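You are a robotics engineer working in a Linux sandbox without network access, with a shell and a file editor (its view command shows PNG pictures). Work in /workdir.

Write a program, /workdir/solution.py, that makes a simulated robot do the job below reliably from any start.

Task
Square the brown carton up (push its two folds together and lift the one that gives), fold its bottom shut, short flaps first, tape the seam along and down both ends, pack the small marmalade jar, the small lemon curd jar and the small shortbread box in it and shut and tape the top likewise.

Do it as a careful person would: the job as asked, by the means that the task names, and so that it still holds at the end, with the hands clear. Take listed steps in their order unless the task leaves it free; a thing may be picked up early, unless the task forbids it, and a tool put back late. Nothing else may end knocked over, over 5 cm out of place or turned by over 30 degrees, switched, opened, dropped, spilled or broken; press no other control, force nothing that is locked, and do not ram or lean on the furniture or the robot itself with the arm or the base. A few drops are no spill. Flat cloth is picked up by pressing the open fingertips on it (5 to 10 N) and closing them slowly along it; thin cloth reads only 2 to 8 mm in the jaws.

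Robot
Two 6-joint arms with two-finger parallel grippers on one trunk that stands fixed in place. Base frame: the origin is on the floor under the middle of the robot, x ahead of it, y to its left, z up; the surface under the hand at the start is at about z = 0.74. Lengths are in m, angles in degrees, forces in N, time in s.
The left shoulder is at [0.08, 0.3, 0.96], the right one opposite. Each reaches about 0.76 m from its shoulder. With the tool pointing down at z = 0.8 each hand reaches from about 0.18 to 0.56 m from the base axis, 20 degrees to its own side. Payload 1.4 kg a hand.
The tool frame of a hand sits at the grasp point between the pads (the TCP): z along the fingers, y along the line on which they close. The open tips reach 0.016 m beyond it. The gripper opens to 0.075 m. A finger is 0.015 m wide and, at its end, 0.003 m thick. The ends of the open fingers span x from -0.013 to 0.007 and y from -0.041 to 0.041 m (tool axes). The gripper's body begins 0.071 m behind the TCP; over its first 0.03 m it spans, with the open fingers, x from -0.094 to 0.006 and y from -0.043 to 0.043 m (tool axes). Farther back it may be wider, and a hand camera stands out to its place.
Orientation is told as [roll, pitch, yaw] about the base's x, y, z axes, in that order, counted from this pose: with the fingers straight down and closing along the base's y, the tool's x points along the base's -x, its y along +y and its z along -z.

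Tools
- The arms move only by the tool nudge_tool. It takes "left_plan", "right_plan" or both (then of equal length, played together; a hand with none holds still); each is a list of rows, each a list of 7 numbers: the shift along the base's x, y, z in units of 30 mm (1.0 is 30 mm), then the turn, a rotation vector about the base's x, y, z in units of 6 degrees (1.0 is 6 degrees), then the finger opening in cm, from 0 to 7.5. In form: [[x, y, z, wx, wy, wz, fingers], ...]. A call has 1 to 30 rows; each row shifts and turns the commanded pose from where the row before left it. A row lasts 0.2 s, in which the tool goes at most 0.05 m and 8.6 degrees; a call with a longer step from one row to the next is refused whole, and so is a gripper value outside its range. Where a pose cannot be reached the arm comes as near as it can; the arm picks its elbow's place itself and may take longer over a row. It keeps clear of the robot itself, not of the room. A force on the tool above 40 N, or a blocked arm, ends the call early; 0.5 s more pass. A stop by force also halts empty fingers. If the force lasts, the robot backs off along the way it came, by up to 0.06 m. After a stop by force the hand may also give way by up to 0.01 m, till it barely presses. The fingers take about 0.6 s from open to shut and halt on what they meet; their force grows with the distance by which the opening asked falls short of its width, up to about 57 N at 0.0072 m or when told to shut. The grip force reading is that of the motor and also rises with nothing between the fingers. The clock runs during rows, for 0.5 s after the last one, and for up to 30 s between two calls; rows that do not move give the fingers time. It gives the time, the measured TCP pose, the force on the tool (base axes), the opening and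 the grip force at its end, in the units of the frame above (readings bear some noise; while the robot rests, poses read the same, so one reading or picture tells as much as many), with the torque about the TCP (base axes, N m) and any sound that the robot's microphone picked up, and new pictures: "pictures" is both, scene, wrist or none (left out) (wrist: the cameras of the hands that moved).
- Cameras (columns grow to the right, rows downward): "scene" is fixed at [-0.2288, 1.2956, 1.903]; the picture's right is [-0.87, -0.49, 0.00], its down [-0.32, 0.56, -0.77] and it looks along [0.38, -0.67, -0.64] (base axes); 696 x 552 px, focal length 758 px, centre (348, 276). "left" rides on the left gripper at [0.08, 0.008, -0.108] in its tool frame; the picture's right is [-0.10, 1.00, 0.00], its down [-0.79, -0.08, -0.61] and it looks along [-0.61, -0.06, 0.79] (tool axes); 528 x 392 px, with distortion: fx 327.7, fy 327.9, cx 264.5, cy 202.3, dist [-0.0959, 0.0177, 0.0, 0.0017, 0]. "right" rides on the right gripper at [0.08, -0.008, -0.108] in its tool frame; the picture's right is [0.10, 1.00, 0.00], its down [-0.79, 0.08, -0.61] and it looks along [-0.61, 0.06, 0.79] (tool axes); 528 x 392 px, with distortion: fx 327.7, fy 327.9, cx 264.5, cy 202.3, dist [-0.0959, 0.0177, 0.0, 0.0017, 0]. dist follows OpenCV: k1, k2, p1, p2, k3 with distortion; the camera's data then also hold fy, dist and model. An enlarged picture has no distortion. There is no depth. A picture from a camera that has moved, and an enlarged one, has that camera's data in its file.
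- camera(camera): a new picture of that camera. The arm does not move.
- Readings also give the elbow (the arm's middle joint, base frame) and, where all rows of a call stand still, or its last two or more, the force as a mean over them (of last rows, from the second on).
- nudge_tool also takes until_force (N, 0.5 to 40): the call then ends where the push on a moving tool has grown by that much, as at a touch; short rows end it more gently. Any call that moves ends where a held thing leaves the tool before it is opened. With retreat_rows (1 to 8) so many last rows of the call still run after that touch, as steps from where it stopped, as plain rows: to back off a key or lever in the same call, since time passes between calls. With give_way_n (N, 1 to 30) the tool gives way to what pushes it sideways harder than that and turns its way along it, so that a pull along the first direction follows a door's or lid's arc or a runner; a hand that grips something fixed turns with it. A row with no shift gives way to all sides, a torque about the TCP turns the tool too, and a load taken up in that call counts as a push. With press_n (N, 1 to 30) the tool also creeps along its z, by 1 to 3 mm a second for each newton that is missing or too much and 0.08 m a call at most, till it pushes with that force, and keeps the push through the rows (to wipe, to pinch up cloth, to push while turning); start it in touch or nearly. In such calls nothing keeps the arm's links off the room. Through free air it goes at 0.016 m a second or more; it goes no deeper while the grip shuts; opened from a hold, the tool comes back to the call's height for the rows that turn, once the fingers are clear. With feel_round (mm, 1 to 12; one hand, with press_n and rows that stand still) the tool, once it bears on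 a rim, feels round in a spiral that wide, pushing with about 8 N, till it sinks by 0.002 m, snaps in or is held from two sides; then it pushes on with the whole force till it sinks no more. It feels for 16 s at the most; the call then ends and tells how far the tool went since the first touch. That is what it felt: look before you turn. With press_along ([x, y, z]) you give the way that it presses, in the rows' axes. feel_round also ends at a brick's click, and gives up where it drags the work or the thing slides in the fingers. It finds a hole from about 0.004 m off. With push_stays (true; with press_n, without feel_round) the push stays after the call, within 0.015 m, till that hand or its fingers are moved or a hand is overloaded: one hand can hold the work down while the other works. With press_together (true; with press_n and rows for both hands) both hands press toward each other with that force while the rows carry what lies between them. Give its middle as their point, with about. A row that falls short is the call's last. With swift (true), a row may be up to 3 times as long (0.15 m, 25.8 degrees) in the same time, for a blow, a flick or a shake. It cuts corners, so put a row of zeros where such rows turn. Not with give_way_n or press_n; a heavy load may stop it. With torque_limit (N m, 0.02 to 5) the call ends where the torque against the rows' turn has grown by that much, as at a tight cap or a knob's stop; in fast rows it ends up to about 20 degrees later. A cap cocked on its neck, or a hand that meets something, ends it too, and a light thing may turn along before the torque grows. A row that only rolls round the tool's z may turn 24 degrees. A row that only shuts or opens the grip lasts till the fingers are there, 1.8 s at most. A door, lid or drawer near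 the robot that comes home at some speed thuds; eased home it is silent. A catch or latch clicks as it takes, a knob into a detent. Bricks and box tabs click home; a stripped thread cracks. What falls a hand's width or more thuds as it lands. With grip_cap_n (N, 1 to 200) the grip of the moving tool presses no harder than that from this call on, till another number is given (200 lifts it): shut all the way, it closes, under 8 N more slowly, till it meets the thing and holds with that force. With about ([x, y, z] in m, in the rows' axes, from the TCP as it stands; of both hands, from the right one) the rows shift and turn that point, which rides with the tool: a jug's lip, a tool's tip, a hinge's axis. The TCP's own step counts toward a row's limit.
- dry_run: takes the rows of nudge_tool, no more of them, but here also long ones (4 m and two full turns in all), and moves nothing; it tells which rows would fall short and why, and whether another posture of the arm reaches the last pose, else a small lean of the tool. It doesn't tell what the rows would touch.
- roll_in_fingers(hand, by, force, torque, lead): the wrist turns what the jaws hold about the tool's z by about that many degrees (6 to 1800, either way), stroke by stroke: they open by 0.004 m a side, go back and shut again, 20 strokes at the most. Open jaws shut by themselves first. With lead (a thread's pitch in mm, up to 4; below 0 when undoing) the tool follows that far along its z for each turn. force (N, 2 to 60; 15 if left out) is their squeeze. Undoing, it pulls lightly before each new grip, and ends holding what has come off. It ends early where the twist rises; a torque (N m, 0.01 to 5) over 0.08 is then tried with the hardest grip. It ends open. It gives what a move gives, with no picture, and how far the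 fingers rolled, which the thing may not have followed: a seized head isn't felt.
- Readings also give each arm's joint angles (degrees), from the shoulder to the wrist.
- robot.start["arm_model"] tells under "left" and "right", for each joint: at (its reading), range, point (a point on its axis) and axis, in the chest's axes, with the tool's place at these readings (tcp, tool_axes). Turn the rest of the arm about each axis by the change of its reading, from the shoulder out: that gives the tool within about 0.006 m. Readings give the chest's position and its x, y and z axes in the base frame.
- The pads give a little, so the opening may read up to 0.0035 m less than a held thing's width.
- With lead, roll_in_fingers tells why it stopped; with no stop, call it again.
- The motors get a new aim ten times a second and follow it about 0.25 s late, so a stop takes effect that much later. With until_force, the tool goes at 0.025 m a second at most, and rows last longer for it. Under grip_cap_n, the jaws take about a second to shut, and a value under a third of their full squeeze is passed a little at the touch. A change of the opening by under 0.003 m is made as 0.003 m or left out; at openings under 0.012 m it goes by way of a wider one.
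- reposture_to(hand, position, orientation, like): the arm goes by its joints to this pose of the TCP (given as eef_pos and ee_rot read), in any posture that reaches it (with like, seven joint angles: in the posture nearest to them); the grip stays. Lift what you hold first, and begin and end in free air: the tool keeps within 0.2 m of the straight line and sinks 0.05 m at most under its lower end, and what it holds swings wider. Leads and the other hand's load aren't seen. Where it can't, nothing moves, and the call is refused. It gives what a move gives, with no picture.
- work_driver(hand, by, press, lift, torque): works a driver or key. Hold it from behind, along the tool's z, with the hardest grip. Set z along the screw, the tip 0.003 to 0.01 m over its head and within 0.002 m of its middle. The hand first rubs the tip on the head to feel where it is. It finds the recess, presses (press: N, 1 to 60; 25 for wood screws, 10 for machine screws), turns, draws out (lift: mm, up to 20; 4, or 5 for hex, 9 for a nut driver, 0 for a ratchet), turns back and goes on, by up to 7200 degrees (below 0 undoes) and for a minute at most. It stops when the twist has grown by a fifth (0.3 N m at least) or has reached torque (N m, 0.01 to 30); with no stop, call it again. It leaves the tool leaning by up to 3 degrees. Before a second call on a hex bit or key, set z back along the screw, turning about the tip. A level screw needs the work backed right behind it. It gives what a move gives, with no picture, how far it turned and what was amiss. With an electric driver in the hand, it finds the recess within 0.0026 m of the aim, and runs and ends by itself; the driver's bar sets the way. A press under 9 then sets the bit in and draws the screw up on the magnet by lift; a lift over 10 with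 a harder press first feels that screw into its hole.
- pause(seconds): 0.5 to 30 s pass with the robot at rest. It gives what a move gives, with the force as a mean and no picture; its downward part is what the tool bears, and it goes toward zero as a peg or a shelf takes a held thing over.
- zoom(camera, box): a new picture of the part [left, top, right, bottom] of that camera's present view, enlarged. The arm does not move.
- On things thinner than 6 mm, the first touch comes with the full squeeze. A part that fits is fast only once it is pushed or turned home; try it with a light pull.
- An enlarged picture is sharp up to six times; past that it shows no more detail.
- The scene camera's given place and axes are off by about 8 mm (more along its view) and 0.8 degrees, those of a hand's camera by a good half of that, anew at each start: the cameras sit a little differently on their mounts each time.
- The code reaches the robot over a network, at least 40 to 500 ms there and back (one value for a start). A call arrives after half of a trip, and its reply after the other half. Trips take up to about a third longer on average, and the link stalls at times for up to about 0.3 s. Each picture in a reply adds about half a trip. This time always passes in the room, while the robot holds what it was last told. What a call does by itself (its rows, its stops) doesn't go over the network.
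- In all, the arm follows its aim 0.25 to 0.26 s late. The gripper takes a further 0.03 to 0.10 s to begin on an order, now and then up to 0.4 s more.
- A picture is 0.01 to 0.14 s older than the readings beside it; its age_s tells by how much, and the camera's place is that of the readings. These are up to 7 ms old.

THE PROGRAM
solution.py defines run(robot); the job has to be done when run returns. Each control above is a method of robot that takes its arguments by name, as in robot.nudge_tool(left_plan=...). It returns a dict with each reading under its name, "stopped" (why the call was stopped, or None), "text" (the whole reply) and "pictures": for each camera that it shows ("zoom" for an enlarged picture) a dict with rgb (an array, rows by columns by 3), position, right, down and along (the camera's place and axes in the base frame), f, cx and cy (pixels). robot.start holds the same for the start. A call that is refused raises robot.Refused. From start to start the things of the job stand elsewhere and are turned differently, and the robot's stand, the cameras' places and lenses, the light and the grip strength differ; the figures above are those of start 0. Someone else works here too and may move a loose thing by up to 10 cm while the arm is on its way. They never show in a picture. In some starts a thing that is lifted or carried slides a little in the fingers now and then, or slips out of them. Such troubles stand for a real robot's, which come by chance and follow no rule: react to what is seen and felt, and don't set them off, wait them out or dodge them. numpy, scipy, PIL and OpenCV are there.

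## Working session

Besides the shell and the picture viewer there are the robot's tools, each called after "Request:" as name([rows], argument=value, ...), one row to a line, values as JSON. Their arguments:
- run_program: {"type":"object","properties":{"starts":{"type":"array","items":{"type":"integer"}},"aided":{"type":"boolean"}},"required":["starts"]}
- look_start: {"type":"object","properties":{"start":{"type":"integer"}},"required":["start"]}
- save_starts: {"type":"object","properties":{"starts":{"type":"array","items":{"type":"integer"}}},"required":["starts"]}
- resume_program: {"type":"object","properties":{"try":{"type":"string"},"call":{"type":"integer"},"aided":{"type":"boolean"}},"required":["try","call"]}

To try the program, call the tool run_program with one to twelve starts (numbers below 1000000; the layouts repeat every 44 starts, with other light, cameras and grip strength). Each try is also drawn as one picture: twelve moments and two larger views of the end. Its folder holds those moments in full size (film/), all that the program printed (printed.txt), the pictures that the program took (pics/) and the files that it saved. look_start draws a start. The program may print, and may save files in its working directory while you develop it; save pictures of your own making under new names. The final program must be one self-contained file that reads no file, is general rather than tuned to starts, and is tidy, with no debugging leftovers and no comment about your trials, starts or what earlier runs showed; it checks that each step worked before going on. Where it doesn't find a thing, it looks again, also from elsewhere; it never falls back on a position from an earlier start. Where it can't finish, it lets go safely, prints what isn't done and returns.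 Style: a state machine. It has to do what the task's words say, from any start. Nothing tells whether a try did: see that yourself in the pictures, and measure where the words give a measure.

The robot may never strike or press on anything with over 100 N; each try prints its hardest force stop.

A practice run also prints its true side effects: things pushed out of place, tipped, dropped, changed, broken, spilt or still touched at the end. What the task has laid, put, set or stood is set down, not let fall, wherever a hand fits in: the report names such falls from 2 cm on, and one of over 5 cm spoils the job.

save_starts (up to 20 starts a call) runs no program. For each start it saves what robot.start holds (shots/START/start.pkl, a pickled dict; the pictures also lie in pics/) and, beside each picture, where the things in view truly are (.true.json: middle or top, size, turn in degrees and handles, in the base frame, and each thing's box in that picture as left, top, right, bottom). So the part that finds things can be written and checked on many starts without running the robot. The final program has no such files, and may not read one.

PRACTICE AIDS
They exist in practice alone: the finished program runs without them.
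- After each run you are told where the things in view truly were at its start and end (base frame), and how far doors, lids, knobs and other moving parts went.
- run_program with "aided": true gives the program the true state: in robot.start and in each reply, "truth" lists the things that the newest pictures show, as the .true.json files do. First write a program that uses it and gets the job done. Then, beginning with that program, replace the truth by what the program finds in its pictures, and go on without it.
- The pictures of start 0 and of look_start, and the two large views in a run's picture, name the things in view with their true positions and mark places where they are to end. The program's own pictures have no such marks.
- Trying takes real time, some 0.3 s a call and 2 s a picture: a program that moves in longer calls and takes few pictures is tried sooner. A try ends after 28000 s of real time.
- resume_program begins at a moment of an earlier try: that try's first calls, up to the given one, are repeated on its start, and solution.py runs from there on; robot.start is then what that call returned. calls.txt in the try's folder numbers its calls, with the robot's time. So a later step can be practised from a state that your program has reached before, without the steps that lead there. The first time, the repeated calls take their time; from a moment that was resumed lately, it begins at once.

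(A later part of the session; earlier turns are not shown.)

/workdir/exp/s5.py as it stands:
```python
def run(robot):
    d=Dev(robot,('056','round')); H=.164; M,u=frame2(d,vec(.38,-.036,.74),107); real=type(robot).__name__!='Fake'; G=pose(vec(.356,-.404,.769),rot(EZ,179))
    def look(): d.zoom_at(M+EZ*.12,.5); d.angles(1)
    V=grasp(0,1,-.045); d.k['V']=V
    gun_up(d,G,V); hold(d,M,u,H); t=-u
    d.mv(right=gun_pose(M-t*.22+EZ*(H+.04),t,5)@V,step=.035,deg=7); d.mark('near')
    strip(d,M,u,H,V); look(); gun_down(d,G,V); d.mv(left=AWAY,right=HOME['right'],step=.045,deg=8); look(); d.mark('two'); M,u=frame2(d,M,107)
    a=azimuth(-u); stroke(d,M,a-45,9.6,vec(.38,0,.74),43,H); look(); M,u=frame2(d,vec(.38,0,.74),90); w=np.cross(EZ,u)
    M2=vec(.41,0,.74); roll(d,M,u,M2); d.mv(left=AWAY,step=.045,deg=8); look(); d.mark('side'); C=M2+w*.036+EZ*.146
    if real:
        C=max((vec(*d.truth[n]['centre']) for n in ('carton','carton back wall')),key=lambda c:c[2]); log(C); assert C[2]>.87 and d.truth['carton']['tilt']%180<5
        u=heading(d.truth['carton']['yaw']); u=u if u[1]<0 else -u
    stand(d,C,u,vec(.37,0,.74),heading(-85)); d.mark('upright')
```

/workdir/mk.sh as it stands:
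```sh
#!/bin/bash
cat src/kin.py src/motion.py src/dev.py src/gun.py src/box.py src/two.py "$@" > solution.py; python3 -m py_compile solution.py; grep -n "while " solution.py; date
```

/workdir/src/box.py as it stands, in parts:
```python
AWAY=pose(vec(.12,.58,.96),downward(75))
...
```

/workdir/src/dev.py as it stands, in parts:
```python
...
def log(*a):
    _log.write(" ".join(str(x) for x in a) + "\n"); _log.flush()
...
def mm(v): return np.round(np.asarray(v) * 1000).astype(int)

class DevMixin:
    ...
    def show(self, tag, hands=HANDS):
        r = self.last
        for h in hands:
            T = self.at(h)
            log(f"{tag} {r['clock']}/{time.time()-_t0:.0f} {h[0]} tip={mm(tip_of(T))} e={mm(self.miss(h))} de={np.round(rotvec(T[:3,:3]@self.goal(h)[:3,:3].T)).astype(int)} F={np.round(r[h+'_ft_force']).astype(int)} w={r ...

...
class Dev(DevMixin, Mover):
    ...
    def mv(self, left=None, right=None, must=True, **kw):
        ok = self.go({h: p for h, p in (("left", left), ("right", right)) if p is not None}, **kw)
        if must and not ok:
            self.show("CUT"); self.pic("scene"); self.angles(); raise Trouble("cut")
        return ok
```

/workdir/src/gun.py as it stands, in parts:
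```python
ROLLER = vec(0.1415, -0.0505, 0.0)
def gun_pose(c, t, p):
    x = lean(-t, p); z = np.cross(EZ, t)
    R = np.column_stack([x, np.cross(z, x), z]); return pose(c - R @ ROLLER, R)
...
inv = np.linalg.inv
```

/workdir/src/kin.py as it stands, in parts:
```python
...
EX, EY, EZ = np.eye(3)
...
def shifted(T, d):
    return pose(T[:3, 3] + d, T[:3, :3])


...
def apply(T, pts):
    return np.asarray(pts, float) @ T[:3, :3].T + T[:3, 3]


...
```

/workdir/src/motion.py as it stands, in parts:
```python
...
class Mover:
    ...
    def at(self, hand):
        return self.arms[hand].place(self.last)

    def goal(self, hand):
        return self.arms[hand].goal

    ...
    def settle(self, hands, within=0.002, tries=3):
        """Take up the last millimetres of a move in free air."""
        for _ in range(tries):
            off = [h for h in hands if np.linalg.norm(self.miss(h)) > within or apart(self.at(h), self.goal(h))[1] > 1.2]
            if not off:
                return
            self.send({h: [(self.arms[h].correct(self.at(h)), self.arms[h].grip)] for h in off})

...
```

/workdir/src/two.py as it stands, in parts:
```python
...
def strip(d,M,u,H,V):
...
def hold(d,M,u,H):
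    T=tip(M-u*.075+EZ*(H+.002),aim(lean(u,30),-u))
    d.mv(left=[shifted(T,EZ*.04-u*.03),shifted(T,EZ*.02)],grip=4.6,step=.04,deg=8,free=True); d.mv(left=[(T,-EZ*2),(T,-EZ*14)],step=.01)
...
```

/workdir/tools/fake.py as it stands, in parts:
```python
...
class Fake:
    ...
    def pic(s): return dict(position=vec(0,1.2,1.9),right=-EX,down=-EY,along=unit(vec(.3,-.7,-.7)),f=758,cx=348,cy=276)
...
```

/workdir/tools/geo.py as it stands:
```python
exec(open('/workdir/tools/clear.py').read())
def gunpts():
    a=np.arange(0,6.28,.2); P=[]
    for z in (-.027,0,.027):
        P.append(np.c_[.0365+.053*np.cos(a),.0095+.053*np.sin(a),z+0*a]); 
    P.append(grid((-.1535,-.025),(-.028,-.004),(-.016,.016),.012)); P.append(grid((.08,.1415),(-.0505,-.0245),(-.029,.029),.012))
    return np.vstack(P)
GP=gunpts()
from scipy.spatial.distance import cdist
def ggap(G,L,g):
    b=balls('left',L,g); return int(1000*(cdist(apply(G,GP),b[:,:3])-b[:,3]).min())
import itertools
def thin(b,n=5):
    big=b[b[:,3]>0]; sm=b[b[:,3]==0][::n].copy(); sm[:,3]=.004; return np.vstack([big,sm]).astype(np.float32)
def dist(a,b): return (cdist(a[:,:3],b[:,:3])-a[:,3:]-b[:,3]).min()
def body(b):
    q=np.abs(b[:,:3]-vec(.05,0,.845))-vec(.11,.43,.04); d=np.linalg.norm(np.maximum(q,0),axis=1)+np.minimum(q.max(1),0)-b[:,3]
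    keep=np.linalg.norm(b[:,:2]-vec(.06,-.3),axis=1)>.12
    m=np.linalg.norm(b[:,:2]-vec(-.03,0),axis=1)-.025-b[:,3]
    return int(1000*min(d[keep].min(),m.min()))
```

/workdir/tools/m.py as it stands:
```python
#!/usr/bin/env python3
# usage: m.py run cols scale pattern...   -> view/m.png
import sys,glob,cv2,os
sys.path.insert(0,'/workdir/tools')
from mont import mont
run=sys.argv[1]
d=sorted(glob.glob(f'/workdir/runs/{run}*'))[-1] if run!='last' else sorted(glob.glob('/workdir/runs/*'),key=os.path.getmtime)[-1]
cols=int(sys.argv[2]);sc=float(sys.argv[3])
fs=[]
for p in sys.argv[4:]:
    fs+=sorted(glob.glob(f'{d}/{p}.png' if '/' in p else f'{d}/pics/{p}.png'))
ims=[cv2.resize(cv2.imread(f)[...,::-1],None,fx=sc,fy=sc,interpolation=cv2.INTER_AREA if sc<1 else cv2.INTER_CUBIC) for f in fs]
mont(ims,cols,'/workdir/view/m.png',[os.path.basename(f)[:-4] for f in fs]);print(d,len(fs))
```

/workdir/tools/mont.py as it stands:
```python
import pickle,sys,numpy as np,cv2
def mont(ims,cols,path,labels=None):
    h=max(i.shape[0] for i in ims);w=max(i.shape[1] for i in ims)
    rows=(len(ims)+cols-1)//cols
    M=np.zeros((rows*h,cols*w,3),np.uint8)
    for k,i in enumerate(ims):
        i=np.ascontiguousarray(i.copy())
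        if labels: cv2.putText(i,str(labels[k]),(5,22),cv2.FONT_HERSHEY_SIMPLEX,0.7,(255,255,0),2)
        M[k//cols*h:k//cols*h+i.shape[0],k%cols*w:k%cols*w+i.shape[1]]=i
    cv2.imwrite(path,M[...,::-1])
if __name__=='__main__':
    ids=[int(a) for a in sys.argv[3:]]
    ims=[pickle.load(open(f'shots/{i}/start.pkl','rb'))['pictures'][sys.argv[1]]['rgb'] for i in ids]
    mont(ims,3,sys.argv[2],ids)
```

Request:
resume_program(try="056_start17", call=179, aided=true)

```text
start 17: the program crashed; ended at 341 s after 33 calls; force stops 0; side effects: gr carton back bottom is still touched; gr carton front bottom is still touched; gr tape gun is still touched; picture: runs/065_start17/film.png
truly, at the start (base frame, m): brown carton middle [0.421, 0.073, 0.742], turned -95.0 degrees; small marmalade jar middle [0.397, 0.376, 0.771], turned 36.0 degrees; brown carton inside top [0.382, 0.076, 0.813], turned -95.0 degrees; small lemon curd jar middle [0.524, 0.442, 0.771], turned 104.0 degrees; small shortbread box middle [0.574, -0.13, 0.76], turned 68.0 degrees; brown carton back bottom flap middle [0.329, -0.06, 0.751], turned to 0.0 degrees (shut 90.0, open 0.0); brown carton left bottom flap middle [0.346, 0.109, 0.748], turned to 0.0 degrees (shut 90.0, open 0.0); brown carton back wall middle [0.41, -0.067, 0.751], turned to 178.0 degrees (shut 90.0, open 0.0); brown carton front bottom flap middle [0.34, 0.079, 0.742], turned to 0.0 degrees (shut 90.0, open 0.0); brown carton left wall middle [0.424, 0.103, 0.748], turned to 2.0 degrees (shut 90.0, open 0.0); brown carton back top flap middle [0.491, -0.073, 0.751], turned to 0.0 degrees (shut 90.0, open 0.0); brown carton left top flap middle [0.501, 0.097, 0.748], turned to 0.0 degrees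 (shut 90.0, open 0.0); brown carton front top flap middle [0.502, 0.066, 0.742], turned to 0.0 degrees (shut 90.0, open 0.0); red tape gun middle [0.532, -0.289, 0.769], turned 3.0 degrees
truly, at the end (base frame, m): brown carton middle [0.45, -0.015, 0.856], turned 107.0 degrees; small marmalade jar middle [0.397, 0.376, 0.771], turned 36.0 degrees; brown carton inside top [0.381, -0.036, 0.896], turned 107.0 degrees; small lemon curd jar middle [0.524, 0.442, 0.771], turned 104.0 degrees; small shortbread box middle [0.574, -0.13, 0.76], turned 68.0 degrees; brown carton right bottom flap middle [0.36, 0.029, 0.898], turned to 90.0 degrees (shut 90.0, open 0.0); brown carton right wall middle [0.351, 0.063, 0.856], turned to 88.4 degrees (shut 90.0, open 0.0); red tape gun middle [0.392, -0.111, 1.022], turned -90.0 degrees; brown carton back bottom flap middle [0.345, -0.043, 0.902], turned to 90.3 degrees (shut 90.0, open 0.0); brown carton front bottom flap middle [0.415, -0.026, 0.902], turned to 90.2 degrees (shut 90.0, open 0.0); brown carton back wall middle [0.311, -0.053, 0.856], turned to 91.6 degrees (shut 90.0, open 0.0); brown carton right top flap middle [0.351, 0.063, 0.779], turned to -0.0 degrees (shut 90.0, open 0.0); brown carton back top flap middle [0.311, -0.053, 0.775], turned to -0.3 degrees (shut 90.0, open 0.0); brown carton front top flap middle [0.449, -0.015, 0.775], turned to 0.5 degrees (shut 90.0, open 0.0)
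truly, parts that move: brown carton back bottom flap turns from 90 (shut) to 0 (open) degrees: 0 at the start, 0 to 90.3 on the way, 90.3 at the end; brown carton left bottom flap turns from 90 (shut) to 0 (open) degrees: 0 at the start, 0 to 0 on the way, 0 at the end; brown carton back wall turns from 90 (shut) to 0 (open) degrees: 178 at the start, 91.6 to 178 on the way, 91.6 at the end; brown carton front bottom flap turns from 90 (shut) to 0 (open) degrees: 0 at the start, 0 to 90.2 on the way, 90.2 at the end; brown carton left wall turns from 90 (shut) to 0 (open) degrees: 2 at the start, 2 to 2 on the way, 2 at the end; brown carton back top flap turns from 90 (shut) to 0 (open) degrees: 0 at the start, -0.3 to 0 on the way, -0.3 at the end; brown carton left top flap turns from 90 (shut) to 0 (open) degrees: 0 at the start, 0 to 0 on the way, 0 at the end; brown carton front top flap turns from 90 (shut) to 0 (open) degrees: 0 at the start, 0 to 0.5 on the way, 0.5 at the end
Traceback (most recent call last):
  File "solution.py", line 611, in run
    strip(d,M,u,H,V); look(); gun_down(d,G,V); d.mv(left=AWAY,right=HOME['right'],step=.045,deg=8); look(); d.mark('two'); M,u=frame2(d,M,107)
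    ~~~~~^^^^^^^^^^^
  File "solution.py", line 582, in strip
    d.mv(right=[P(-.06,.012,30,t*1-EZ*6)],step=.006); r=look('-60',1); assert r[2]>.155
                                                                              ^^^^^^^^^
AssertionError
```

```bash
cd /workdir && ./L; ls runs | tail -2; ls runs/065*/pics
```

```text
MARK near call 190
level 321.7/51 l tip=[352  42 898] e=[-6  6 -8] de=[2 1 1] F=[ 0  0 17] w=45.6
level 321.7/51 r tip=[ 442 -184 1098] e=[ 0 -2  0] de=[0 0 0] F=[ 0 -1  0] w=21.8
   roller [-141    0  169] p 5
touch 328.0/69 l tip=[352  41 898] e=[-6  5 -8] de=[2 1 1] F=[-3  5 16] w=45.6
touch 328.0/69 r tip=[ 436 -153 1042] e=[2 3 6] de=[ 2 -1  1] F=[ -6 -11  -4] w=21.8
   roller [-104    6  114] p 3
   >> 329.9 None ['heard: rip']
up 329.9/74 l tip=[352  41 898] e=[-6  5 -8] de=[2 1 1] F=[-4  4 16] w=45.6
up 329.9/74 r tip=[ 431 -144 1068] e=[1 0 1] de=[1 0 0] F=[  5  -6 -12] w=21.8
   roller [-103    2  138] p 6
edge 331.4/80 l tip=[352  41 898] e=[-6  5 -8] de=[2 1 1] F=[-2  4 15] w=45.6
edge 331.4/80 r tip=[ 429 -137 1083] e=[1 1 1] de=[1 0 0] F=[  4  -5 -12] w=21.8
   roller [-102    2  154] p 8
   >> 333.8 None ['heard: rip']
high 333.8/87 l tip=[352  42 898] e=[-6  7 -8] de=[2 1 1] F=[-2  3 15] w=45.6
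high 333.8/87 r tip=[ 424 -120 1119] e=[0 3 9] de=[ 3 -1  1] F=[ -4  -7 -10] w=21.8
   roller [-100    7  189] p 13
in 336.1/94 l tip=[352  42 898] e=[-6  7 -8] de=[2 1 1] F=[-1  1 17] w=45.6
in 336.1/94 r tip=[ 415  -91 1117] e=[ 3 -3  9] de=[ 2 -1 -1] F=[-5 -8 -8] w=21.8
   roller [-89   7 189] p 18
   >> 337.8 None ['heard: rip']
over 337.8/99 l tip=[352  42 898] e=[-6  7 -8] de=[2 1 1] F=[-1  1 16] w=45.6
over 337.8/99 r tip=[ 414  -96 1074] e=[  1  -9 -22] de=[-2  2 -2] F=[0 0 0] w=21.8
   roller [-103  -12  149] p 22
   >> 341.0 None ['heard: snap']
-60 341.0/109 l tip=[352  42 898] e=[-6  7 -8] de=[2 1 1] F=[-1  2 16] w=45.6
-60 341.0/109 r tip=[ 399  -54 1055] e=[  4 -26 -32] de=[-7  4 -5] F=[ -1 -13  -5] w=21.8
   roller [-100  -26  145] p 35
064_start17
065_start17
242_left.json
242_left.png
250_left.json
250_left.png
252_left.json
252_left.png
254_left.json
254_left.png
256_left.json
256_left.png
258_left.json
258_left.png
260_left.json
260_left.png
```

```bash
cd /workdir && python3 tools/m.py last 3 0.85 '25[02468]_left' '260_left' && ls view
```

```text
/workdir/runs/065_start17 6
a.png
b.png
l0.png
l1.png
lay0.png
lay1.png
m.png
m2.png
```

View /workdir/view/m.png

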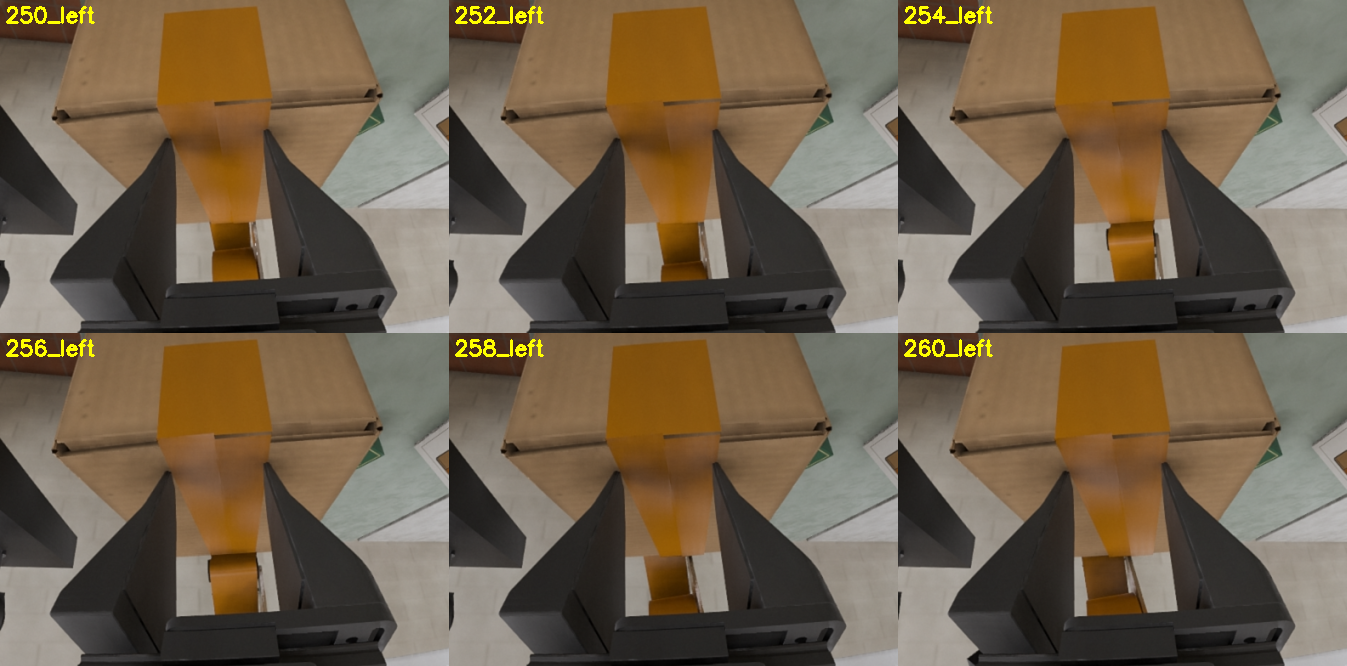

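```bash
cd /workdir; ls exp; ls runs/054*; sed -n '/def strip/,/^def /p' runs/054*/solution.py | head -40; cat runs/054*/log.txt | cut -c1-170 | head -80
```

```text
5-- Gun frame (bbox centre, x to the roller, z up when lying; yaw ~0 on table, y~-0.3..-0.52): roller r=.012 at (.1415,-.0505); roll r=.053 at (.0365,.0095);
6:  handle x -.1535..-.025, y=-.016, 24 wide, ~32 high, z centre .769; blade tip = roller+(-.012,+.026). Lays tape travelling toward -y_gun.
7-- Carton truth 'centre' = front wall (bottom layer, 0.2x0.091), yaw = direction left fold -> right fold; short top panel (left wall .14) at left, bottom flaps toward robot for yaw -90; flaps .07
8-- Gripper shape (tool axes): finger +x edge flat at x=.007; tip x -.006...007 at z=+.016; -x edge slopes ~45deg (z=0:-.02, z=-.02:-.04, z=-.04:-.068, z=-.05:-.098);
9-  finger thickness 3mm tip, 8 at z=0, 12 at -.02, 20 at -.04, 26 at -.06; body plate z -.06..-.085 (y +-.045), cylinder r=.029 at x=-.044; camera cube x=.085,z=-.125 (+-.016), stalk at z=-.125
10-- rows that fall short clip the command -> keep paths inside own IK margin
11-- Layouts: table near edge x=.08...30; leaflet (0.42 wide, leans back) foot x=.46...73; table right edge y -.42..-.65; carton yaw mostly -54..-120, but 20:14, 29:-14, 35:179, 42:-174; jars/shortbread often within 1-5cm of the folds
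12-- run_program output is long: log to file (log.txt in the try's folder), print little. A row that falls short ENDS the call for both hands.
--
c1.py
e1.py
e2.py
e3.py
e4.py
e5.py
e6.py
e7.py
e8.py
e9.py
f1.py
f2.py
f3.py
f4.py
f5.py
f6.py
g1.py
g2.py
g3.py
g4.py
g5.py
g6.py
g7.py
g8.py
g9.py
s1.py
s2.py
s3.py
s4.py
s5.py
t1.py
t2.py
t3.py
t4.py
calls.txt
film
film.png
log.txt
mark_one.pkl
mark_round.pkl
mark_side.pkl
mark_two.pkl
pics
printed.txt
solution.py
def strip(d,M,u,H,V):
    t=-u; w=np.cross(EZ,u); B=np.c_[t,w,EZ]
    def look(tag):
        d.show(tag,['right']); G=d.at('right')@inv(V); log('   roller',mm((apply(G,ROLLER)-M)@B),'p',round(math.degrees(math.asin(-G[:3,0]@t))))
    P=lambda s,z,p,f=0*EZ: (gun_pose(M+t*s+EZ*(H+z-.007),t,p)@V,f)
    d.mv(right=P(-.14,-.049,5)); d.settle(['right'])
    d.mv(right=[P(-.116,-.049,5),P(-.112,-.049,5,t*5)],step=.006,rest=1); look('touch')
    d.mv(right=[P(-.112,-.009,8,t*5)],step=.006); look('up')
    d.mv(right=[P(-.112,.006,12,t*3),P(-.10,.012,20,t*1.5-EZ*3),P(-.08,.012,25,t*1-EZ*5),P(-.06,.012,30,t*1-EZ*6)],step=.006); look('-60')
    G=d.goal('left'); d.mv(left=[G,shifted(G,EZ*.03+t*.03),shifted(G,EZ*.08+t*.16),AWAY],step=.04,deg=8)
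    d.mv(right=[P(0,.012,40,-EZ*6),P(.09,.012,45,-EZ*6)],step=.008); look('end')
    d.mv(right=[P(.115,.012,45,-EZ*2),P(.116,-.035,45)],step=.008); look('drop')
    for p in (25,10,-5):
        d.mv(right=[P(.121,-.035,p)]); look(p)
        if 'snap' in d.last['text']: break
    d.mv(right=[P(.15,0,15),P(.15,.07,15),P(-.1,.09,15),P(-.25,.06,5)],step=.04,deg=8)
def hold(d,M,u,H):
   >> 209.4 None ['heard: rip']
touch 209.4/7 r tip=[ 440 -169 1037] e=[-1  1  5] de=[ 1 -1  0] F=[10 -4 -1] w=21.8
   roller [-107    3  113] p 4
   >> 211.4 None ['heard: rip']
up 211.4/10 r tip=[ 436 -157 1073] e=[-2  5 -1] de=[1 0 0] F=[  5  -5 -11] w=21.8
   roller [-102    1  147] p 7
   >> 217.2 None ['heard: rip, rip']
-60 217.2/18 r tip=[ 396  -41 1085] e=[0 5 1] de=[2 0 1] F=[-2 -7 -1] w=21.8
   roller [-48   5 167] p 28
   >> 231.3 None ['heard: rip, rip, rip, rip, rip']
end 231.3/35 r tip=[ 331  133 1065] e=[ 1 -2  3] de=[ 2  0 -1] F=[  1 -12  -3] w=21.8
   roller [ 94   1 168] p 43
drop 234.0/39 r tip=[ 321  163 1028] e=[ 0  3 12] de=[ 5  0 -1] F=[0 1 1] w=21.8
   roller [132   3 126] p 40
25 235.4/41 r tip=[ 342  115 1047] e=[3 6 5] de=[ 2 -1 -1] F=[ 1 12 -2] w=21.8
   roller [131   8 126] p 23
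10 236.7/42 r tip=[ 357   67 1054] e=[1 3 7] de=[ 1  0 -1] F=[ 3 10  0] w=21.8
   roller [127   5 128] p 9
   >> 238.0 None ['heard: snap']
-5 238.0/44 r tip=[ 374   21 1050] e=[ 1  2 10] de=[ 1 -1 -1] F=[ 3  8 -2] w=21.8
   roller [126   6 132] p -6
   truth: bb=90 bw=92 fb=90 ft=1 lb=90 lt=0 lw=88 rw=88 | carton [321 -90 856] y-70.0 t90 | pe gun [ 355 -402  769] y179.0 t0
MARK one call 154
clamp 261.8/68 l tip=[350  44 877] e=[3 0 2] de=[ 0 -1  1] F=[-7  9  0] w=0.0
clamp 261.8/68 r tip=[ 422 -153  871] e=[ 5 -2 -4] de=[-1  0 -1] F=[10 -9 -1] w=0.0
turned 265.0/72 l tip=[428  63 885] e=[-17  -9  10] de=[-3  3 -1] F=[-14   0   1] w=0.0
turned 265.0/72 r tip=[312 -61 905] e=[17 12 30] de=[ 4 -5  0] F=[ 7  1 -1] w=0.0
   truth: bb=90 bw=92 fb=90 ft=1 lb=90 lt=0 lw=88 | carton [369 -23 856] y-117.0 t90 | pe gun [ 355 -402  769] y179.0 t0
a 134.0
clamp 271.7/79 l tip=[339  37 908] e=[ 20 -16  33] de=[-5 -7  0] F=[-3  4  0] w=0.0
clamp 271.7/79 r tip=[420 -41 904] e=[-2 12 29] de=[5 0 1] F=[ 9 -4  7] w=0.0
turned 275.7/83 l tip=[401  38 887] e=[-22 -13  12] de=[-3  3 -3] F=[-10   1   0] w=0.0
turned 275.7/83 r tip=[334 -41 903] e=[17 10 28] de=[ 3 -5  0] F=[ 6  3 -2] w=0.0
   truth: bb=90 bw=92 fb=90 ft=-0 lb=90 lt=0 lw=88 rt=-0 | carton [380 -22 856] y-133.0 t90 | pe gun [ 355 -402  769] y179.0 t0
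a 134.0
clamp 282.5/90 l tip=[319  61 910] e=[ 21 -13  35] de=[-4 -7  0] F=[-4  6  0] w=0.0
clamp 282.5/90 r tip=[441 -61 903] e=[-2 14 28] de=[6 0 0] F=[ 9 -4  6] w=0.0
turned 284.5/92 l tip=[346  55 898] e=[  8 -14  23] de=[-3 -4 -2] F=[-8  1  0] w=0.0
turned 284.5/92 r tip=[ 395 -104  903] e=[-7 25 28] de=[8 0 3] F=[6 0 6] w=0.0
   truth: bb=90 bw=92 fb=90 ft=-0 lb=90 lw=88 rb=90 rt=-0 rw=88 | carton [336 -21 856] y-133.0 t90 | pe gun [ 355 -402  769] y179.0 t0
MARK round call 173
{'name': 'red tape gun', 'centre': [0.355, -0.402, 0.769], 'size': [0.307, 0.125, 0.058], 'yaw': 179.0, 'tilt': 0, 'foot_top_z': [0.74, 0.798], 'handles': [[0.449, -0.386
touch 317.2/127 r tip=[ 421 -131 1043] e=[-4 18  6] de=[5 0 4] F=[-7 -6 -4] w=21.8
   roller [-79   5 116] p 0
up 319.3/130 r tip=[ 413 -115 1085] e=[-9 24  8] de=[7 0 6] F=[  3  -2 -12] w=21.8
   roller [-66   3 157] p 1
-60 325.0/136 r tip=[ 384  -22 1049] e=[  0   0 -39] de=[-3  4  0] F=[ -2 -10  -5] w=21.8
   roller [-63 -16 133] p 31
end 338.7/153 r tip=[ 326  164 1041] e=[  2   2 -25] de=[2 2 0] F=[ -1 -12  -4] w=21.8
   roller [ 98  -2 140] p 43
drop 341.4/156 r tip=[ 318  183 1021] e=[ 2 -5  3] de=[ 1  0 -1] F=[ 1 -1  0] w=21.8
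   roller [114   1 122] p 44
25 343.1/158 r tip=[ 335  136 1043] e=[ 2  0 -3] de=[1 0 0] F=[ 1  9 -6] w=21.8
   roller [122   2 119] p 25
10 344.6/160 r tip=[ 351   89 1054] e=[3 0 2] de=[ 2  0 -1] F=[ 2 10 -4] w=21.8
   roller [125   5 124] p 9
-5 345.8/162 r tip=[ 367   41 1047] e=[ 4 -1  2] de=[ 1 -1 -1] F=[ 3  9 -5] w=21.8
   roller [122   7 125] p -6
   truth: bb=90 fb=90 ft=0 lb=90 lw=88 | carton [196 242 850] y-110.0 t87 | pe gun [ 459 -312 1096] y-96.0 t88
   truth: bb=90 bt=0 bw=92 fb=90 ft=0 lb=90 lw=88 rb=90 rt=-0 rw=88 | carton [195 242 850] y-109.0 t87 | pe gun [ 356 -405  769] y178.0 t0
MARK two call 205
clamp 369.7/188 l tip=[389  56 931] e=[ 51 -13  56] de=[ -3 -18   0] F=[-2  6  9] w=0.0
clamp 369.7/188 r tip=[ 397 -120  874] e=[-5  9 -1] de=[1 1 1] F=[ 8 -2 -2] w=0.0
turned 371.2/190 l tip=[380  91 883] e=[  0 -13   8] de=[-3 -3 -3] F=[-8 -2  0] w=0.0
turned 371.2/190 r tip=[375 -90 883] e=[-5 14  8] de=[3 0 3] F=[ 7 -2 -3] w=0.0
   truth: bb=90 bt=6 bw=92 fb=90 ft=-0 lb=90 lw=88 rt=1 rw=88 | carton [312 217 885] y-81.0 t180 | pe gun [ 356 -405  769] y178.0 t0
clamp 379.6/198 l tip=[404  75 915] e=[ 24 -29  57] de=[ -5 -15  -4] F=[-4  5 15] w=54.4
clamp 379.6/198 r tip=[375 -87 869] e=[-5 17 11] de=[ 2 -1  3] F=[-3 -2  2] w=55.1
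rolled 384.5/202 l tip=[365  72 863] e=[  5 -32  51] de=[-10   7   7] F=[-10  -2  14] w=56.1
rolled 384.5/202 r tip=[367 -82 824] e=[ 7 22 12] de=[ 5 -1 -1] F=[-10   2   2] w=55.1
   truth: bb=90 bt=6 bw=92 fb=90 ft=-0 lb=90 lt=1 lw=88 rt=1 rw=88 | carton [315 148 887] y-75.0 t179
   truth: bb=90 bt=6 bw=92 fb=90 ft=-0 lb=90 lt=2 lw=88 rt=1 rw=88 | carton [295 184 885] y-75.0 t180 | pe gun [ 356 -405  769] y178.0 t0
MARK side call 218
   >> 391.6 stopped in row 7 (left hand): the force on the tool passed its limit at 46 N (the readings are from after the stop); the commanded pose is now the measured on
CUT 391.6/212 l tip=[367  86 911] e=[0 0 0] de=[0 0 0] F=[ 2 -5 -1] w=54.7
CUT 391.6/212 r tip=[ 354 -131  813] e=[0 0 0] de=[0 0 0] F=[-1  3 -5] w=55.1
   truth: bb=90 bt=6 bw=91 fb=90 ft=-0 lb=90 lt=1 lw=89 rt=1 rw=89 | carton [323 154 885] y-72.0 t180
```

```bash
cd /workdir && cat tools/cam.py; cat src/box.py | head -70; cat runs/065*/pics/256_left.json
```

```text
import json,cv2,numpy as np
def load(path):
    c=json.load(open(path+'.json'));c={k:(np.array(v) if isinstance(v,list) else v) for k,v in c.items()}
    c['rgb']=cv2.imread(path+'.png')[...,::-1];return c
def proj(c,P):
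    d=np.asarray(P,float)-c['position'];z=d@c['along'];x=d@c['right']/z;y=d@c['down']/z
    if 'dist' in c:
        k1,k2,p1,p2,k3=c['dist'];r2=x*x+y*y;k=1+k1*r2+k2*r2**2+k3*r2**3
        x,y=x*k+2*p1*x*y+p2*(r2+2*x*x),y*k+p1*(r2+2*y*y)+2*p2*x*y
    return np.stack([c['cx']+c['f']*x,c['cy']+c.get('fy',c['f'])*y],-1)
def rect(c,o,ex,ey,xr,yr,res=0.0005,grid=0.02):
    xs=np.arange(xr[0],xr[1],res);ys=np.arange(yr[1],yr[0],-res)
    P=np.asarray(o)+xs[None,:,None]*ex+ys[:,None,None]*ey
    uv=proj(c,P).astype(np.float32)-0.5
    im=cv2.remap(np.ascontiguousarray(c['rgb']),uv[...,0],uv[...,1],cv2.INTER_CUBIC)
    if grid:
        for x in np.arange(np.ceil(xr[0]/grid)*grid,xr[1],grid):
            u=int(round((x-xr[0])/res));im[::4,min(u,im.shape[1]-1)]=255;cv2.putText(im,f'{x*1000:.0f}',(u+2,12),0,0.4,(255,255,0),1)
        for y in np.arange(np.ceil(yr[0]/grid)*grid,yr[1],grid):
            v=int(round((yr[1]-y)/res));im[min(v,im.shape[0]-1),::4]=255;cv2.putText(im,f'{y*1000:.0f}',(2,v-2),0,0.4,(255,255,0),1)
    return im
AWAY=pose(vec(.12,.58,.96),downward(75))
def swing(H,n,r,phi,off):
    a=math.radians(phi); return H+r*(math.sin(a)*n+math.cos(a)*EZ)+off*(math.sin(a)*EZ-math.cos(a)*n)
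def pinch_R(w,psi,lam=40):
    u=np.cross(w,EZ); return rot(u,psi)@aim(lean(-u,lam),u)
def stand_at(X,w,a,dz,psi,du=0.03):
    u=np.cross(w,EZ); a=math.radians(a)
    H=X+u*du-w*.072+w*(.144*math.cos(a)-.162*math.sin(a))+EZ*(.144*math.sin(a)+.162*math.cos(a)+dz)
    return pose(H-lean(w,psi)*.045,pinch_R(w,psi))
def cal17(d,hands=('left',)):
    for h,o in (('left',vec(0,.15,1.3,.05,.7,-1.9)),('right',vec(-.3,.7,.3,-.65,-1.8,0))):
        if h in hands:
            a=d.arms[h]; a.offset=o; a.q=a.q+o; a.goal=arm_frames(h,a.q)[0]
def frame(d):
    T=d.truth; u=rot(EZ,T['carton']['yaw'])@EX; w=np.cross(EZ,u); M=(vec(*T['carton back wall']['centre'])+vec(*T['carton']['centre']))/2; M[2]=.74
    return M,u,w
def short_pose(h,M,u,phi,out=0,dd=.02,r=.058,zh=.158,end=.03):
    s=SIDE[h]; w=np.cross(EZ,u); k=np.interp(phi,(55,105),(1,0)); t=rot(EZ,s*(12+8*k))@(s*u)
    p=swing(M-s*u*.102+w*((.07-dd-end)*k+end)+EZ*zh,s*u,r,phi,.006+out)
    return tip(p,rot(u,5+5*k)@aim(lean(t,np.interp(phi,(0,90,138),(52,46,31))),-t))
def straddle(M,u,depth,g,gap=.006,zh=.158,dw=-.022,mu=10):
    w=np.cross(EZ,u); return tip(M-u*(.104+gap-g/2)+w*dw+EZ*(zh-depth),aim(lean(w,mu),-w))
def back_pose(M,u,phi,rho,g,r=.04,ins=.052,lam=45,zh=.162):
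    w=np.cross(EZ,u); o=swing(M-u*(.102-ins)+w*.072+EZ*zh,-w,r,phi,.0035)
    R=rot(u,rho)@aim(lean(u,lam),-u); return finger(o,R,np.sign(R[:,1]@w),g)
def normal(n,phi): return n*math.cos(math.radians(phi))-EZ*math.sin(math.radians(phi))
def hold_pose(h,M,u,phi=0,r=.048,du=.03,zh=.162,lam=42):
    s=SIDE[h]; w=np.cross(EZ,u); H=M-s*u*du+w*.072+EZ*zh
    return turned(pose(H+EZ*r,aim(lean(s*u,lam),-s*u)),H,u,phi)
def front_pose(M,u,phi,out=0,du=.05,r=.055,zh=.162,beta=40):
    w=np.cross(EZ,u); t=rot(EZ,-beta)@-u
    return tip(swing(M+u*du-w*.072+EZ*zh,w,r,phi,.006+out),aim(lean(t,50),-t))
def deep_pose(M,u,up=0,ins=.04,lam=60,zh=.162,deep=.007):
    w=np.cross(EZ,u); return tip(M-u*(.102-ins)-w*.072+EZ*(zh-deep+up),aim(lean(u,lam),-u))
def finger(p,R,side,g):
    """tool pose with one fingertip (side=+1: the +y one) at p"""
    return tip(p-R[:,1]*side*(g/2+.0015),R)
def y_pose(M,u,phi,r,rho,out=0,g=.042,ins=.042,lam=42,zh=.162):
    w=np.cross(EZ,u); o=swing(M+u*(.102-ins)+w*.072+EZ*zh,-w,r,phi,.0035+out)
    R=rot(u,rho)@aim(lean(-u,lam),u); return finger(o,R,np.sign(R[:,1]@w),g)
YS=((15,.012,15),(28,.012,28),(36,.03,24),(48,.04,14),(68,.042,2),(90,.042,0))
def arc_pose(M,u,phi,out=0,ins=.05,lam=45,r=.048,zh=.162,g=.055,rho=0):
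    w=np.cross(EZ,u); o=swing(M-u*(.102-ins)-w*.072+EZ*zh,w,r,phi,.0035+out)
    R=rot(u,rho)@aim(lean(u,lam),-u); return finger(o,R,-np.sign(R[:,1]@w),g)
def span_pose(M,u,phi,rho,r,out=0,lam=35,dw=-.012,zh=.158,yaw=15):
    w=np.cross(EZ,u); o=swing(M+u*.102+w*dw+EZ*zh,-u,r,phi,.004+out); t=rot(EZ,yaw)@w
    R=rot(w,rho)@aim(lean(t,lam),-t); return finger(o,R,np.sign(R[:,1]@u),.075)
def stay_pose(h,M,u,phi,out=0,dd=.022,r=.048,zh=.158,lam=55):
    s=SIDE[h]; w=np.cross(EZ,u); t=rot(EZ,s*18)@(s*u)
    return tip(swing(M-s*u*.102+w*(.07-dd)+EZ*zh,s*u,r,phi,.006+out),rot(u,10)@aim(lean(t,lam),-t))
def seam_pose(M,u,z,du=-.03,lam=40,zh=.164):
    return tip(M+u*du+EZ*(zh+z),aim(lean(u,lam),-u))
def long_pose(h,M,u,side,phi,out=0,du=.04,r=.055,zh=.162,beta=30,lam=45):
    """closed tips on the long flap at side (+1 back, -1 front)"""
    s=SIDE[h]; w=np.cross(EZ,u); t=unit(s*u*math.cos(math.radians(beta))-side*w*math.sin(math.radians(beta)))
    return tip(swing(M-s*u*du+side*w*.072+EZ*zh,-side*w,r,phi,.006+out),aim(lean(t,lam),-t))
def over_pose(h,M,u,phi,out=0,dd=.02,zh=.158,end=-.005):
    s=SIDE[h]; w=np.cross(EZ,u); k=np.interp(phi,(55,115),(1,0)); t=rot(EZ,s*20*k)@(s*u)
    r=np.interp(phi,(110,160),(.058,.048))
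    p=swing(M-s*u*.102+w*((.07-dd-end)*k+end)+EZ*zh,s*u,r,phi,.006+out)
    return tip(p,rot(u,10*k)@aim(lean(t,np.interp(phi,(0,90,130,175),(52,46,33,0))),-t))
def squeeze_pose(M,u,phi,out=0,zh=.158,dw=-.04,mu=3):
    """inner fingertip on the left flap, outer one outside the left wall"""
    w=np.cross(EZ,u); r=np.interp(phi,(110,150),(.048,.044)); p=swing(M-u*.102+w*dw+EZ*zh,u,r,phi,.003+out)
    g=(p-M)@u+.104+np.interp(phi,(100,135,165),(.012,.006,0)); R=aim(lean(w,mu),-w)
    return tip(p-u*g/2,R),np.zeros(3),round(g*100,2)
def end_pose(h,M,u,side,phi=0,r=.05,du=.088,zh=.162,lam=78):
    """pinch on the end of the long flap at side (+1 back, -1 front)"""
    s=SIDE[h]; w=np.cross(EZ,u); H=M-s*u*du+side*w*.072+EZ*zh
    return turned(pose(H+EZ*r,aim(lean(s*u,lam),-s*u)),H,u,side*phi)
{"position": [0.3211, 0.1608, 0.9756], "right": [0.9688, 0.2463, 0.0281], "down": [0.0708, -0.3836, 0.9208], "along": [0.2375, -0.8901, -0.3891], "f": 327.7, "cx": 264.5, "cy": 202.3, "fy": 327.9, "dist": [-0.0959, 0.0177, 0.0, 0.0017, 0], "model": "radial", "age_s": 0.119}
```

```bash
cd /workdir && python3 - <<'E'
import cv2,numpy as np
L=[cv2.imread(f'runs/065_start17/pics/{n}_left.png') for n in (242,250,252,254,256,258)]
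L=[cv2.resize(i[220:350,200:350],None,fx=3,fy=3,interpolation=cv2.INTER_CUBIC) for i in L]
cv2.imwrite('view/m.png',np.vstack([np.hstack(L[:3]),np.hstack(L[3:])]))
E
```

```text
(no output)
```

View /workdir/view/m.png

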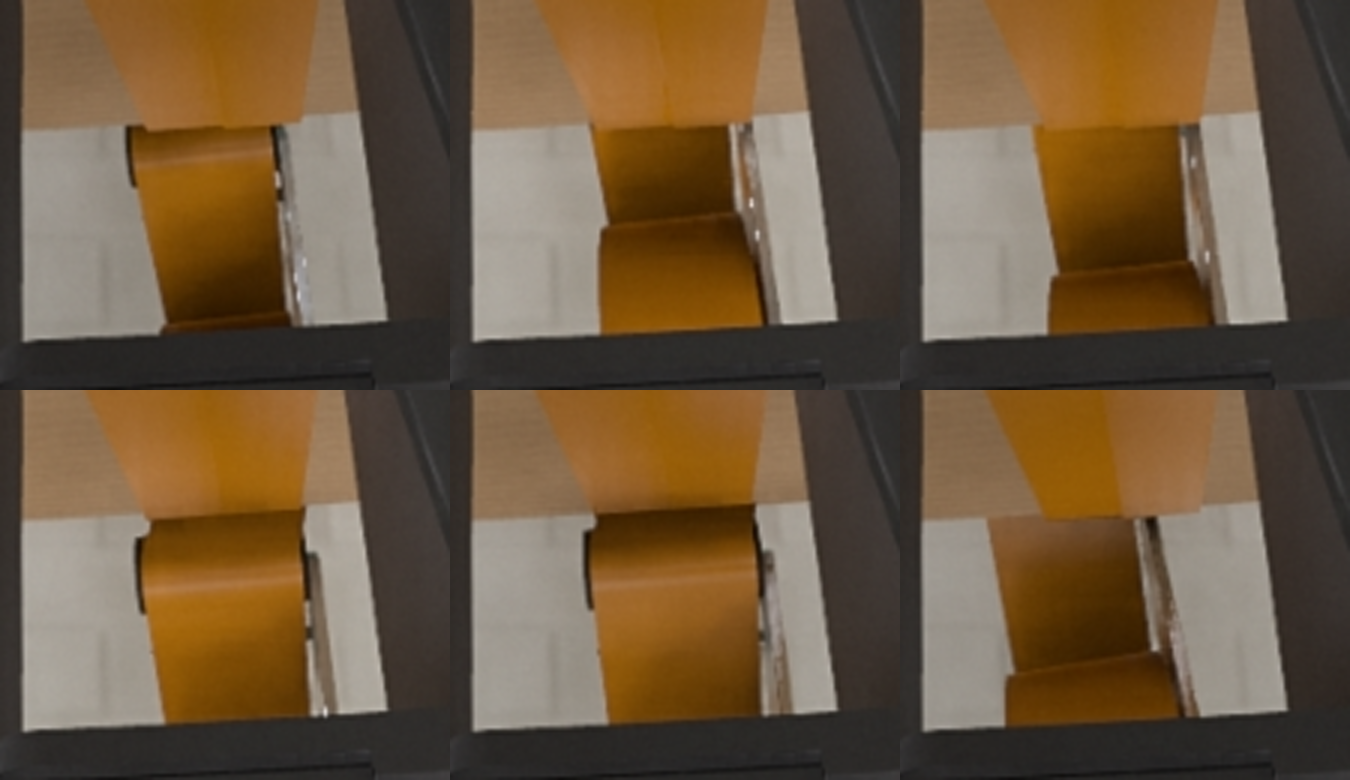

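```bash
cd /workdir && python3 - <<'E'
s=open('src/two.py').read()
a=s.index("def strip("); b=s.index("def hold(")
s=s[:a]+'''def strip(d,M,u,H,V):
    t=-u; w=np.cross(EZ,u); B=np.c_[t,w,EZ]; L=d.goal('left')
    def look(tag,pic=False):
        d.show(tag); G=d.at('right')@inv(V); r=(apply(G,ROLLER)-M)@B; log('   roller',mm(r),'p',round(math.degrees(math.asin(-G[:3,0]@t))))
        if pic: d.pic('left')
        return r
    P=lambda s,z,p,f=0*EZ: (gun_pose(M+t*s+EZ*(H+z),t,p)@V,f)
    brace=lambda f: (L,-EZ*14-t*f)
    d.mv(right=P(-.14,-.052,5)); d.settle(['right']); F=6
    d.mv(right=[P(-.116,-.052,5),P(-.112,-.052,5,t*F)],left=[brace(0),brace(3)],step=.006,rest=1); s0=np.clip(look('touch')[0],-.13,-.095)
    d.mv(right=[P(s0-.003,-.01,8,t*F),P(s0-.003,.012,12,t*4),P(s0+.012,.028,15,t*1),P(s0+.03,.028,20)],left=[brace(3),brace(2),brace(0)],step=.006); look('in',1)
    d.mv(right=[P(s0+.03,.012,22),P(s0+.03,.012,22,t*1-EZ*6)],step=.006); r=look('over',1); assert r[2]>H-.005; z0=min(r[2]-H,.03)
    d.mv(right=[P(s0+.055,z0,30,t*1-EZ*6)],step=.006); r=look('-60',1); assert r[2]>H-.005
    d.mv(left=[L,shifted(L,EZ*.02+t*.03),shifted(L,EZ*.06+t*.16),AWAY],step=.04,deg=8)
    d.mv(right=[P(s0+.11,z0,40,-EZ*6),P(s0+.2,z0,45,-EZ*6)],step=.008); look('end')
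    d.mv(right=[P(s0+.225,z0,45,-EZ*2),P(s0+.226,z0-.047,45)],step=.008); look('drop')
    for p in (25,10,-5):
        d.mv(right=[P(s0+.231,z0-.047,p)]); look(p)
        if 'snap' in d.last['text']: break
    d.mv(right=[P(.15,0,15),P(.15,.07,15),P(-.1,.09,15),P(-.25,.06,5)],step=.04,deg=8)
'''+s[b:]
open('src/two.py','w').write(s)
E
./mk.sh exp/s5.py; python3 tools/fake.py | tail
```

```text
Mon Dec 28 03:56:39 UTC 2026
t=36 {'r': 40} gap 14 body 142 z 179 strip:578 run:607 
t=40 {'l': 20} gap 3 body 107 z 125 strip:579 run:607 
end t 116
```

Request:
resume_program(try="056_start17", call=179, aided=true)

```text
start 17: the program ran to its end; ended at 421 s after 65 calls; force stops 0; side effects: gr carton back top is still touched; picture: runs/066_start17/film.png
truly, at the start (base frame, m): brown carton middle [0.421, 0.073, 0.742], turned -95.0 degrees; small marmalade jar middle [0.397, 0.376, 0.771], turned 36.0 degrees; brown carton inside top [0.382, 0.076, 0.813], turned -95.0 degrees; small lemon curd jar middle [0.524, 0.442, 0.771], turned 104.0 degrees; small shortbread box middle [0.574, -0.13, 0.76], turned 68.0 degrees; brown carton back bottom flap middle [0.329, -0.06, 0.751], turned to 0.0 degrees (shut 90.0, open 0.0); brown carton left bottom flap middle [0.346, 0.109, 0.748], turned to 0.0 degrees (shut 90.0, open 0.0); brown carton back wall middle [0.41, -0.067, 0.751], turned to 178.0 degrees (shut 90.0, open 0.0); brown carton front bottom flap middle [0.34, 0.079, 0.742], turned to 0.0 degrees (shut 90.0, open 0.0); brown carton left wall middle [0.424, 0.103, 0.748], turned to 2.0 degrees (shut 90.0, open 0.0); brown carton back top flap middle [0.491, -0.073, 0.751], turned to 0.0 degrees (shut 90.0, open 0.0); brown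 carton left top flap middle [0.501, 0.097, 0.748], turned to 0.0 degrees (shut 90.0, open 0.0); brown carton front top flap middle [0.502, 0.066, 0.742], turned to 0.0 degrees (shut 90.0, open 0.0); red tape gun middle [0.532, -0.289, 0.769], turned 3.0 degrees
truly, at the end (base frame, m): brown carton middle [0.307, -0.008, 0.789], turned 95.0 degrees; small marmalade jar middle [0.397, 0.376, 0.771], turned 36.0 degrees; small lemon curd jar middle [0.524, 0.442, 0.771], turned 104.0 degrees; small shortbread box middle [0.574, -0.13, 0.76], turned 68.0 degrees; brown carton back top flap middle [0.448, 0.008, 0.87], turned to 1.8 degrees (shut 90.0, open 0.0); brown carton back wall middle [0.449, 0.007, 0.789], turned to 91.6 degrees (shut 90.0, open 0.0); brown carton left top flap middle [0.386, -0.101, 0.867], turned to 0.0 degrees (shut 90.0, open 0.0); brown carton left wall middle [0.386, -0.102, 0.79], turned to 88.4 degrees (shut 90.0, open 0.0); brown carton front top flap middle [0.307, -0.007, 0.87], turned to 1.2 degrees (shut 90.0, open 0.0); brown carton right top flap middle [0.37, 0.102, 0.865], turned to -0.0 degrees (shut 90.0, open 0.0); brown carton back bottom flap middle [0.414, 0.003, 0.743], turned to 89.9 degrees (shut 90.0, open 0.0); brown carton left bottom flap middle [0.382, -0.067, 0.748], turned to 89.8 degrees (shut 90.0, open 0.0); brown carton right wall middle [0.37, 0.101, 0.787], turned to 88.4 degrees (shut 90.0, open 0.0); brown carton front bottom flap middle [0.342, -0.006, 0.743], turned to 90.1 degrees (shut 90.0, open 0.0); brown carton right bottom flap middle [0.374, 0.065, 0.746], turned to 89.7 degrees (shut 90.0, open 0.0); carton leaflet middle [0.8, 0.104, 0.873], turned -92.0 degrees
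truly, parts that move: brown carton back bottom flap turns from 90 (shut) to 0 (open) degrees: 0 at the start, 0 to 90.3 on the way, 89.9 at the end; brown carton left bottom flap turns from 90 (shut) to 0 (open) degrees: 0 at the start, 0 to 89.8 on the way, 89.8 at the end; brown carton back wall turns from 90 (shut) to 0 (open) degrees: 178 at the start, 91.6 to 178 on the way, 91.6 at the end; brown carton front bottom flap turns from 90 (shut) to 0 (open) degrees: 0 at the start, 0 to 90.2 on the way, 90.1 at the end; brown carton left wall turns from 90 (shut) to 0 (open) degrees: 2 at the start, 2 to 88.4 on the way, 88.4 at the end; brown carton back top flap turns from 90 (shut) to 0 (open) degrees: 0 at the start, -7.7 to 2.1 on the way, 1.8 at the end; brown carton left top flap turns from 90 (shut) to 0 (open) degrees: 0 at the start, 0 to 0 on the way, 0 at the end; brown carton front top flap turns from 90 (shut) to 0 (open) degrees: 0 at the start, 0 to 1.4 on the way, 1.2 at the end
```

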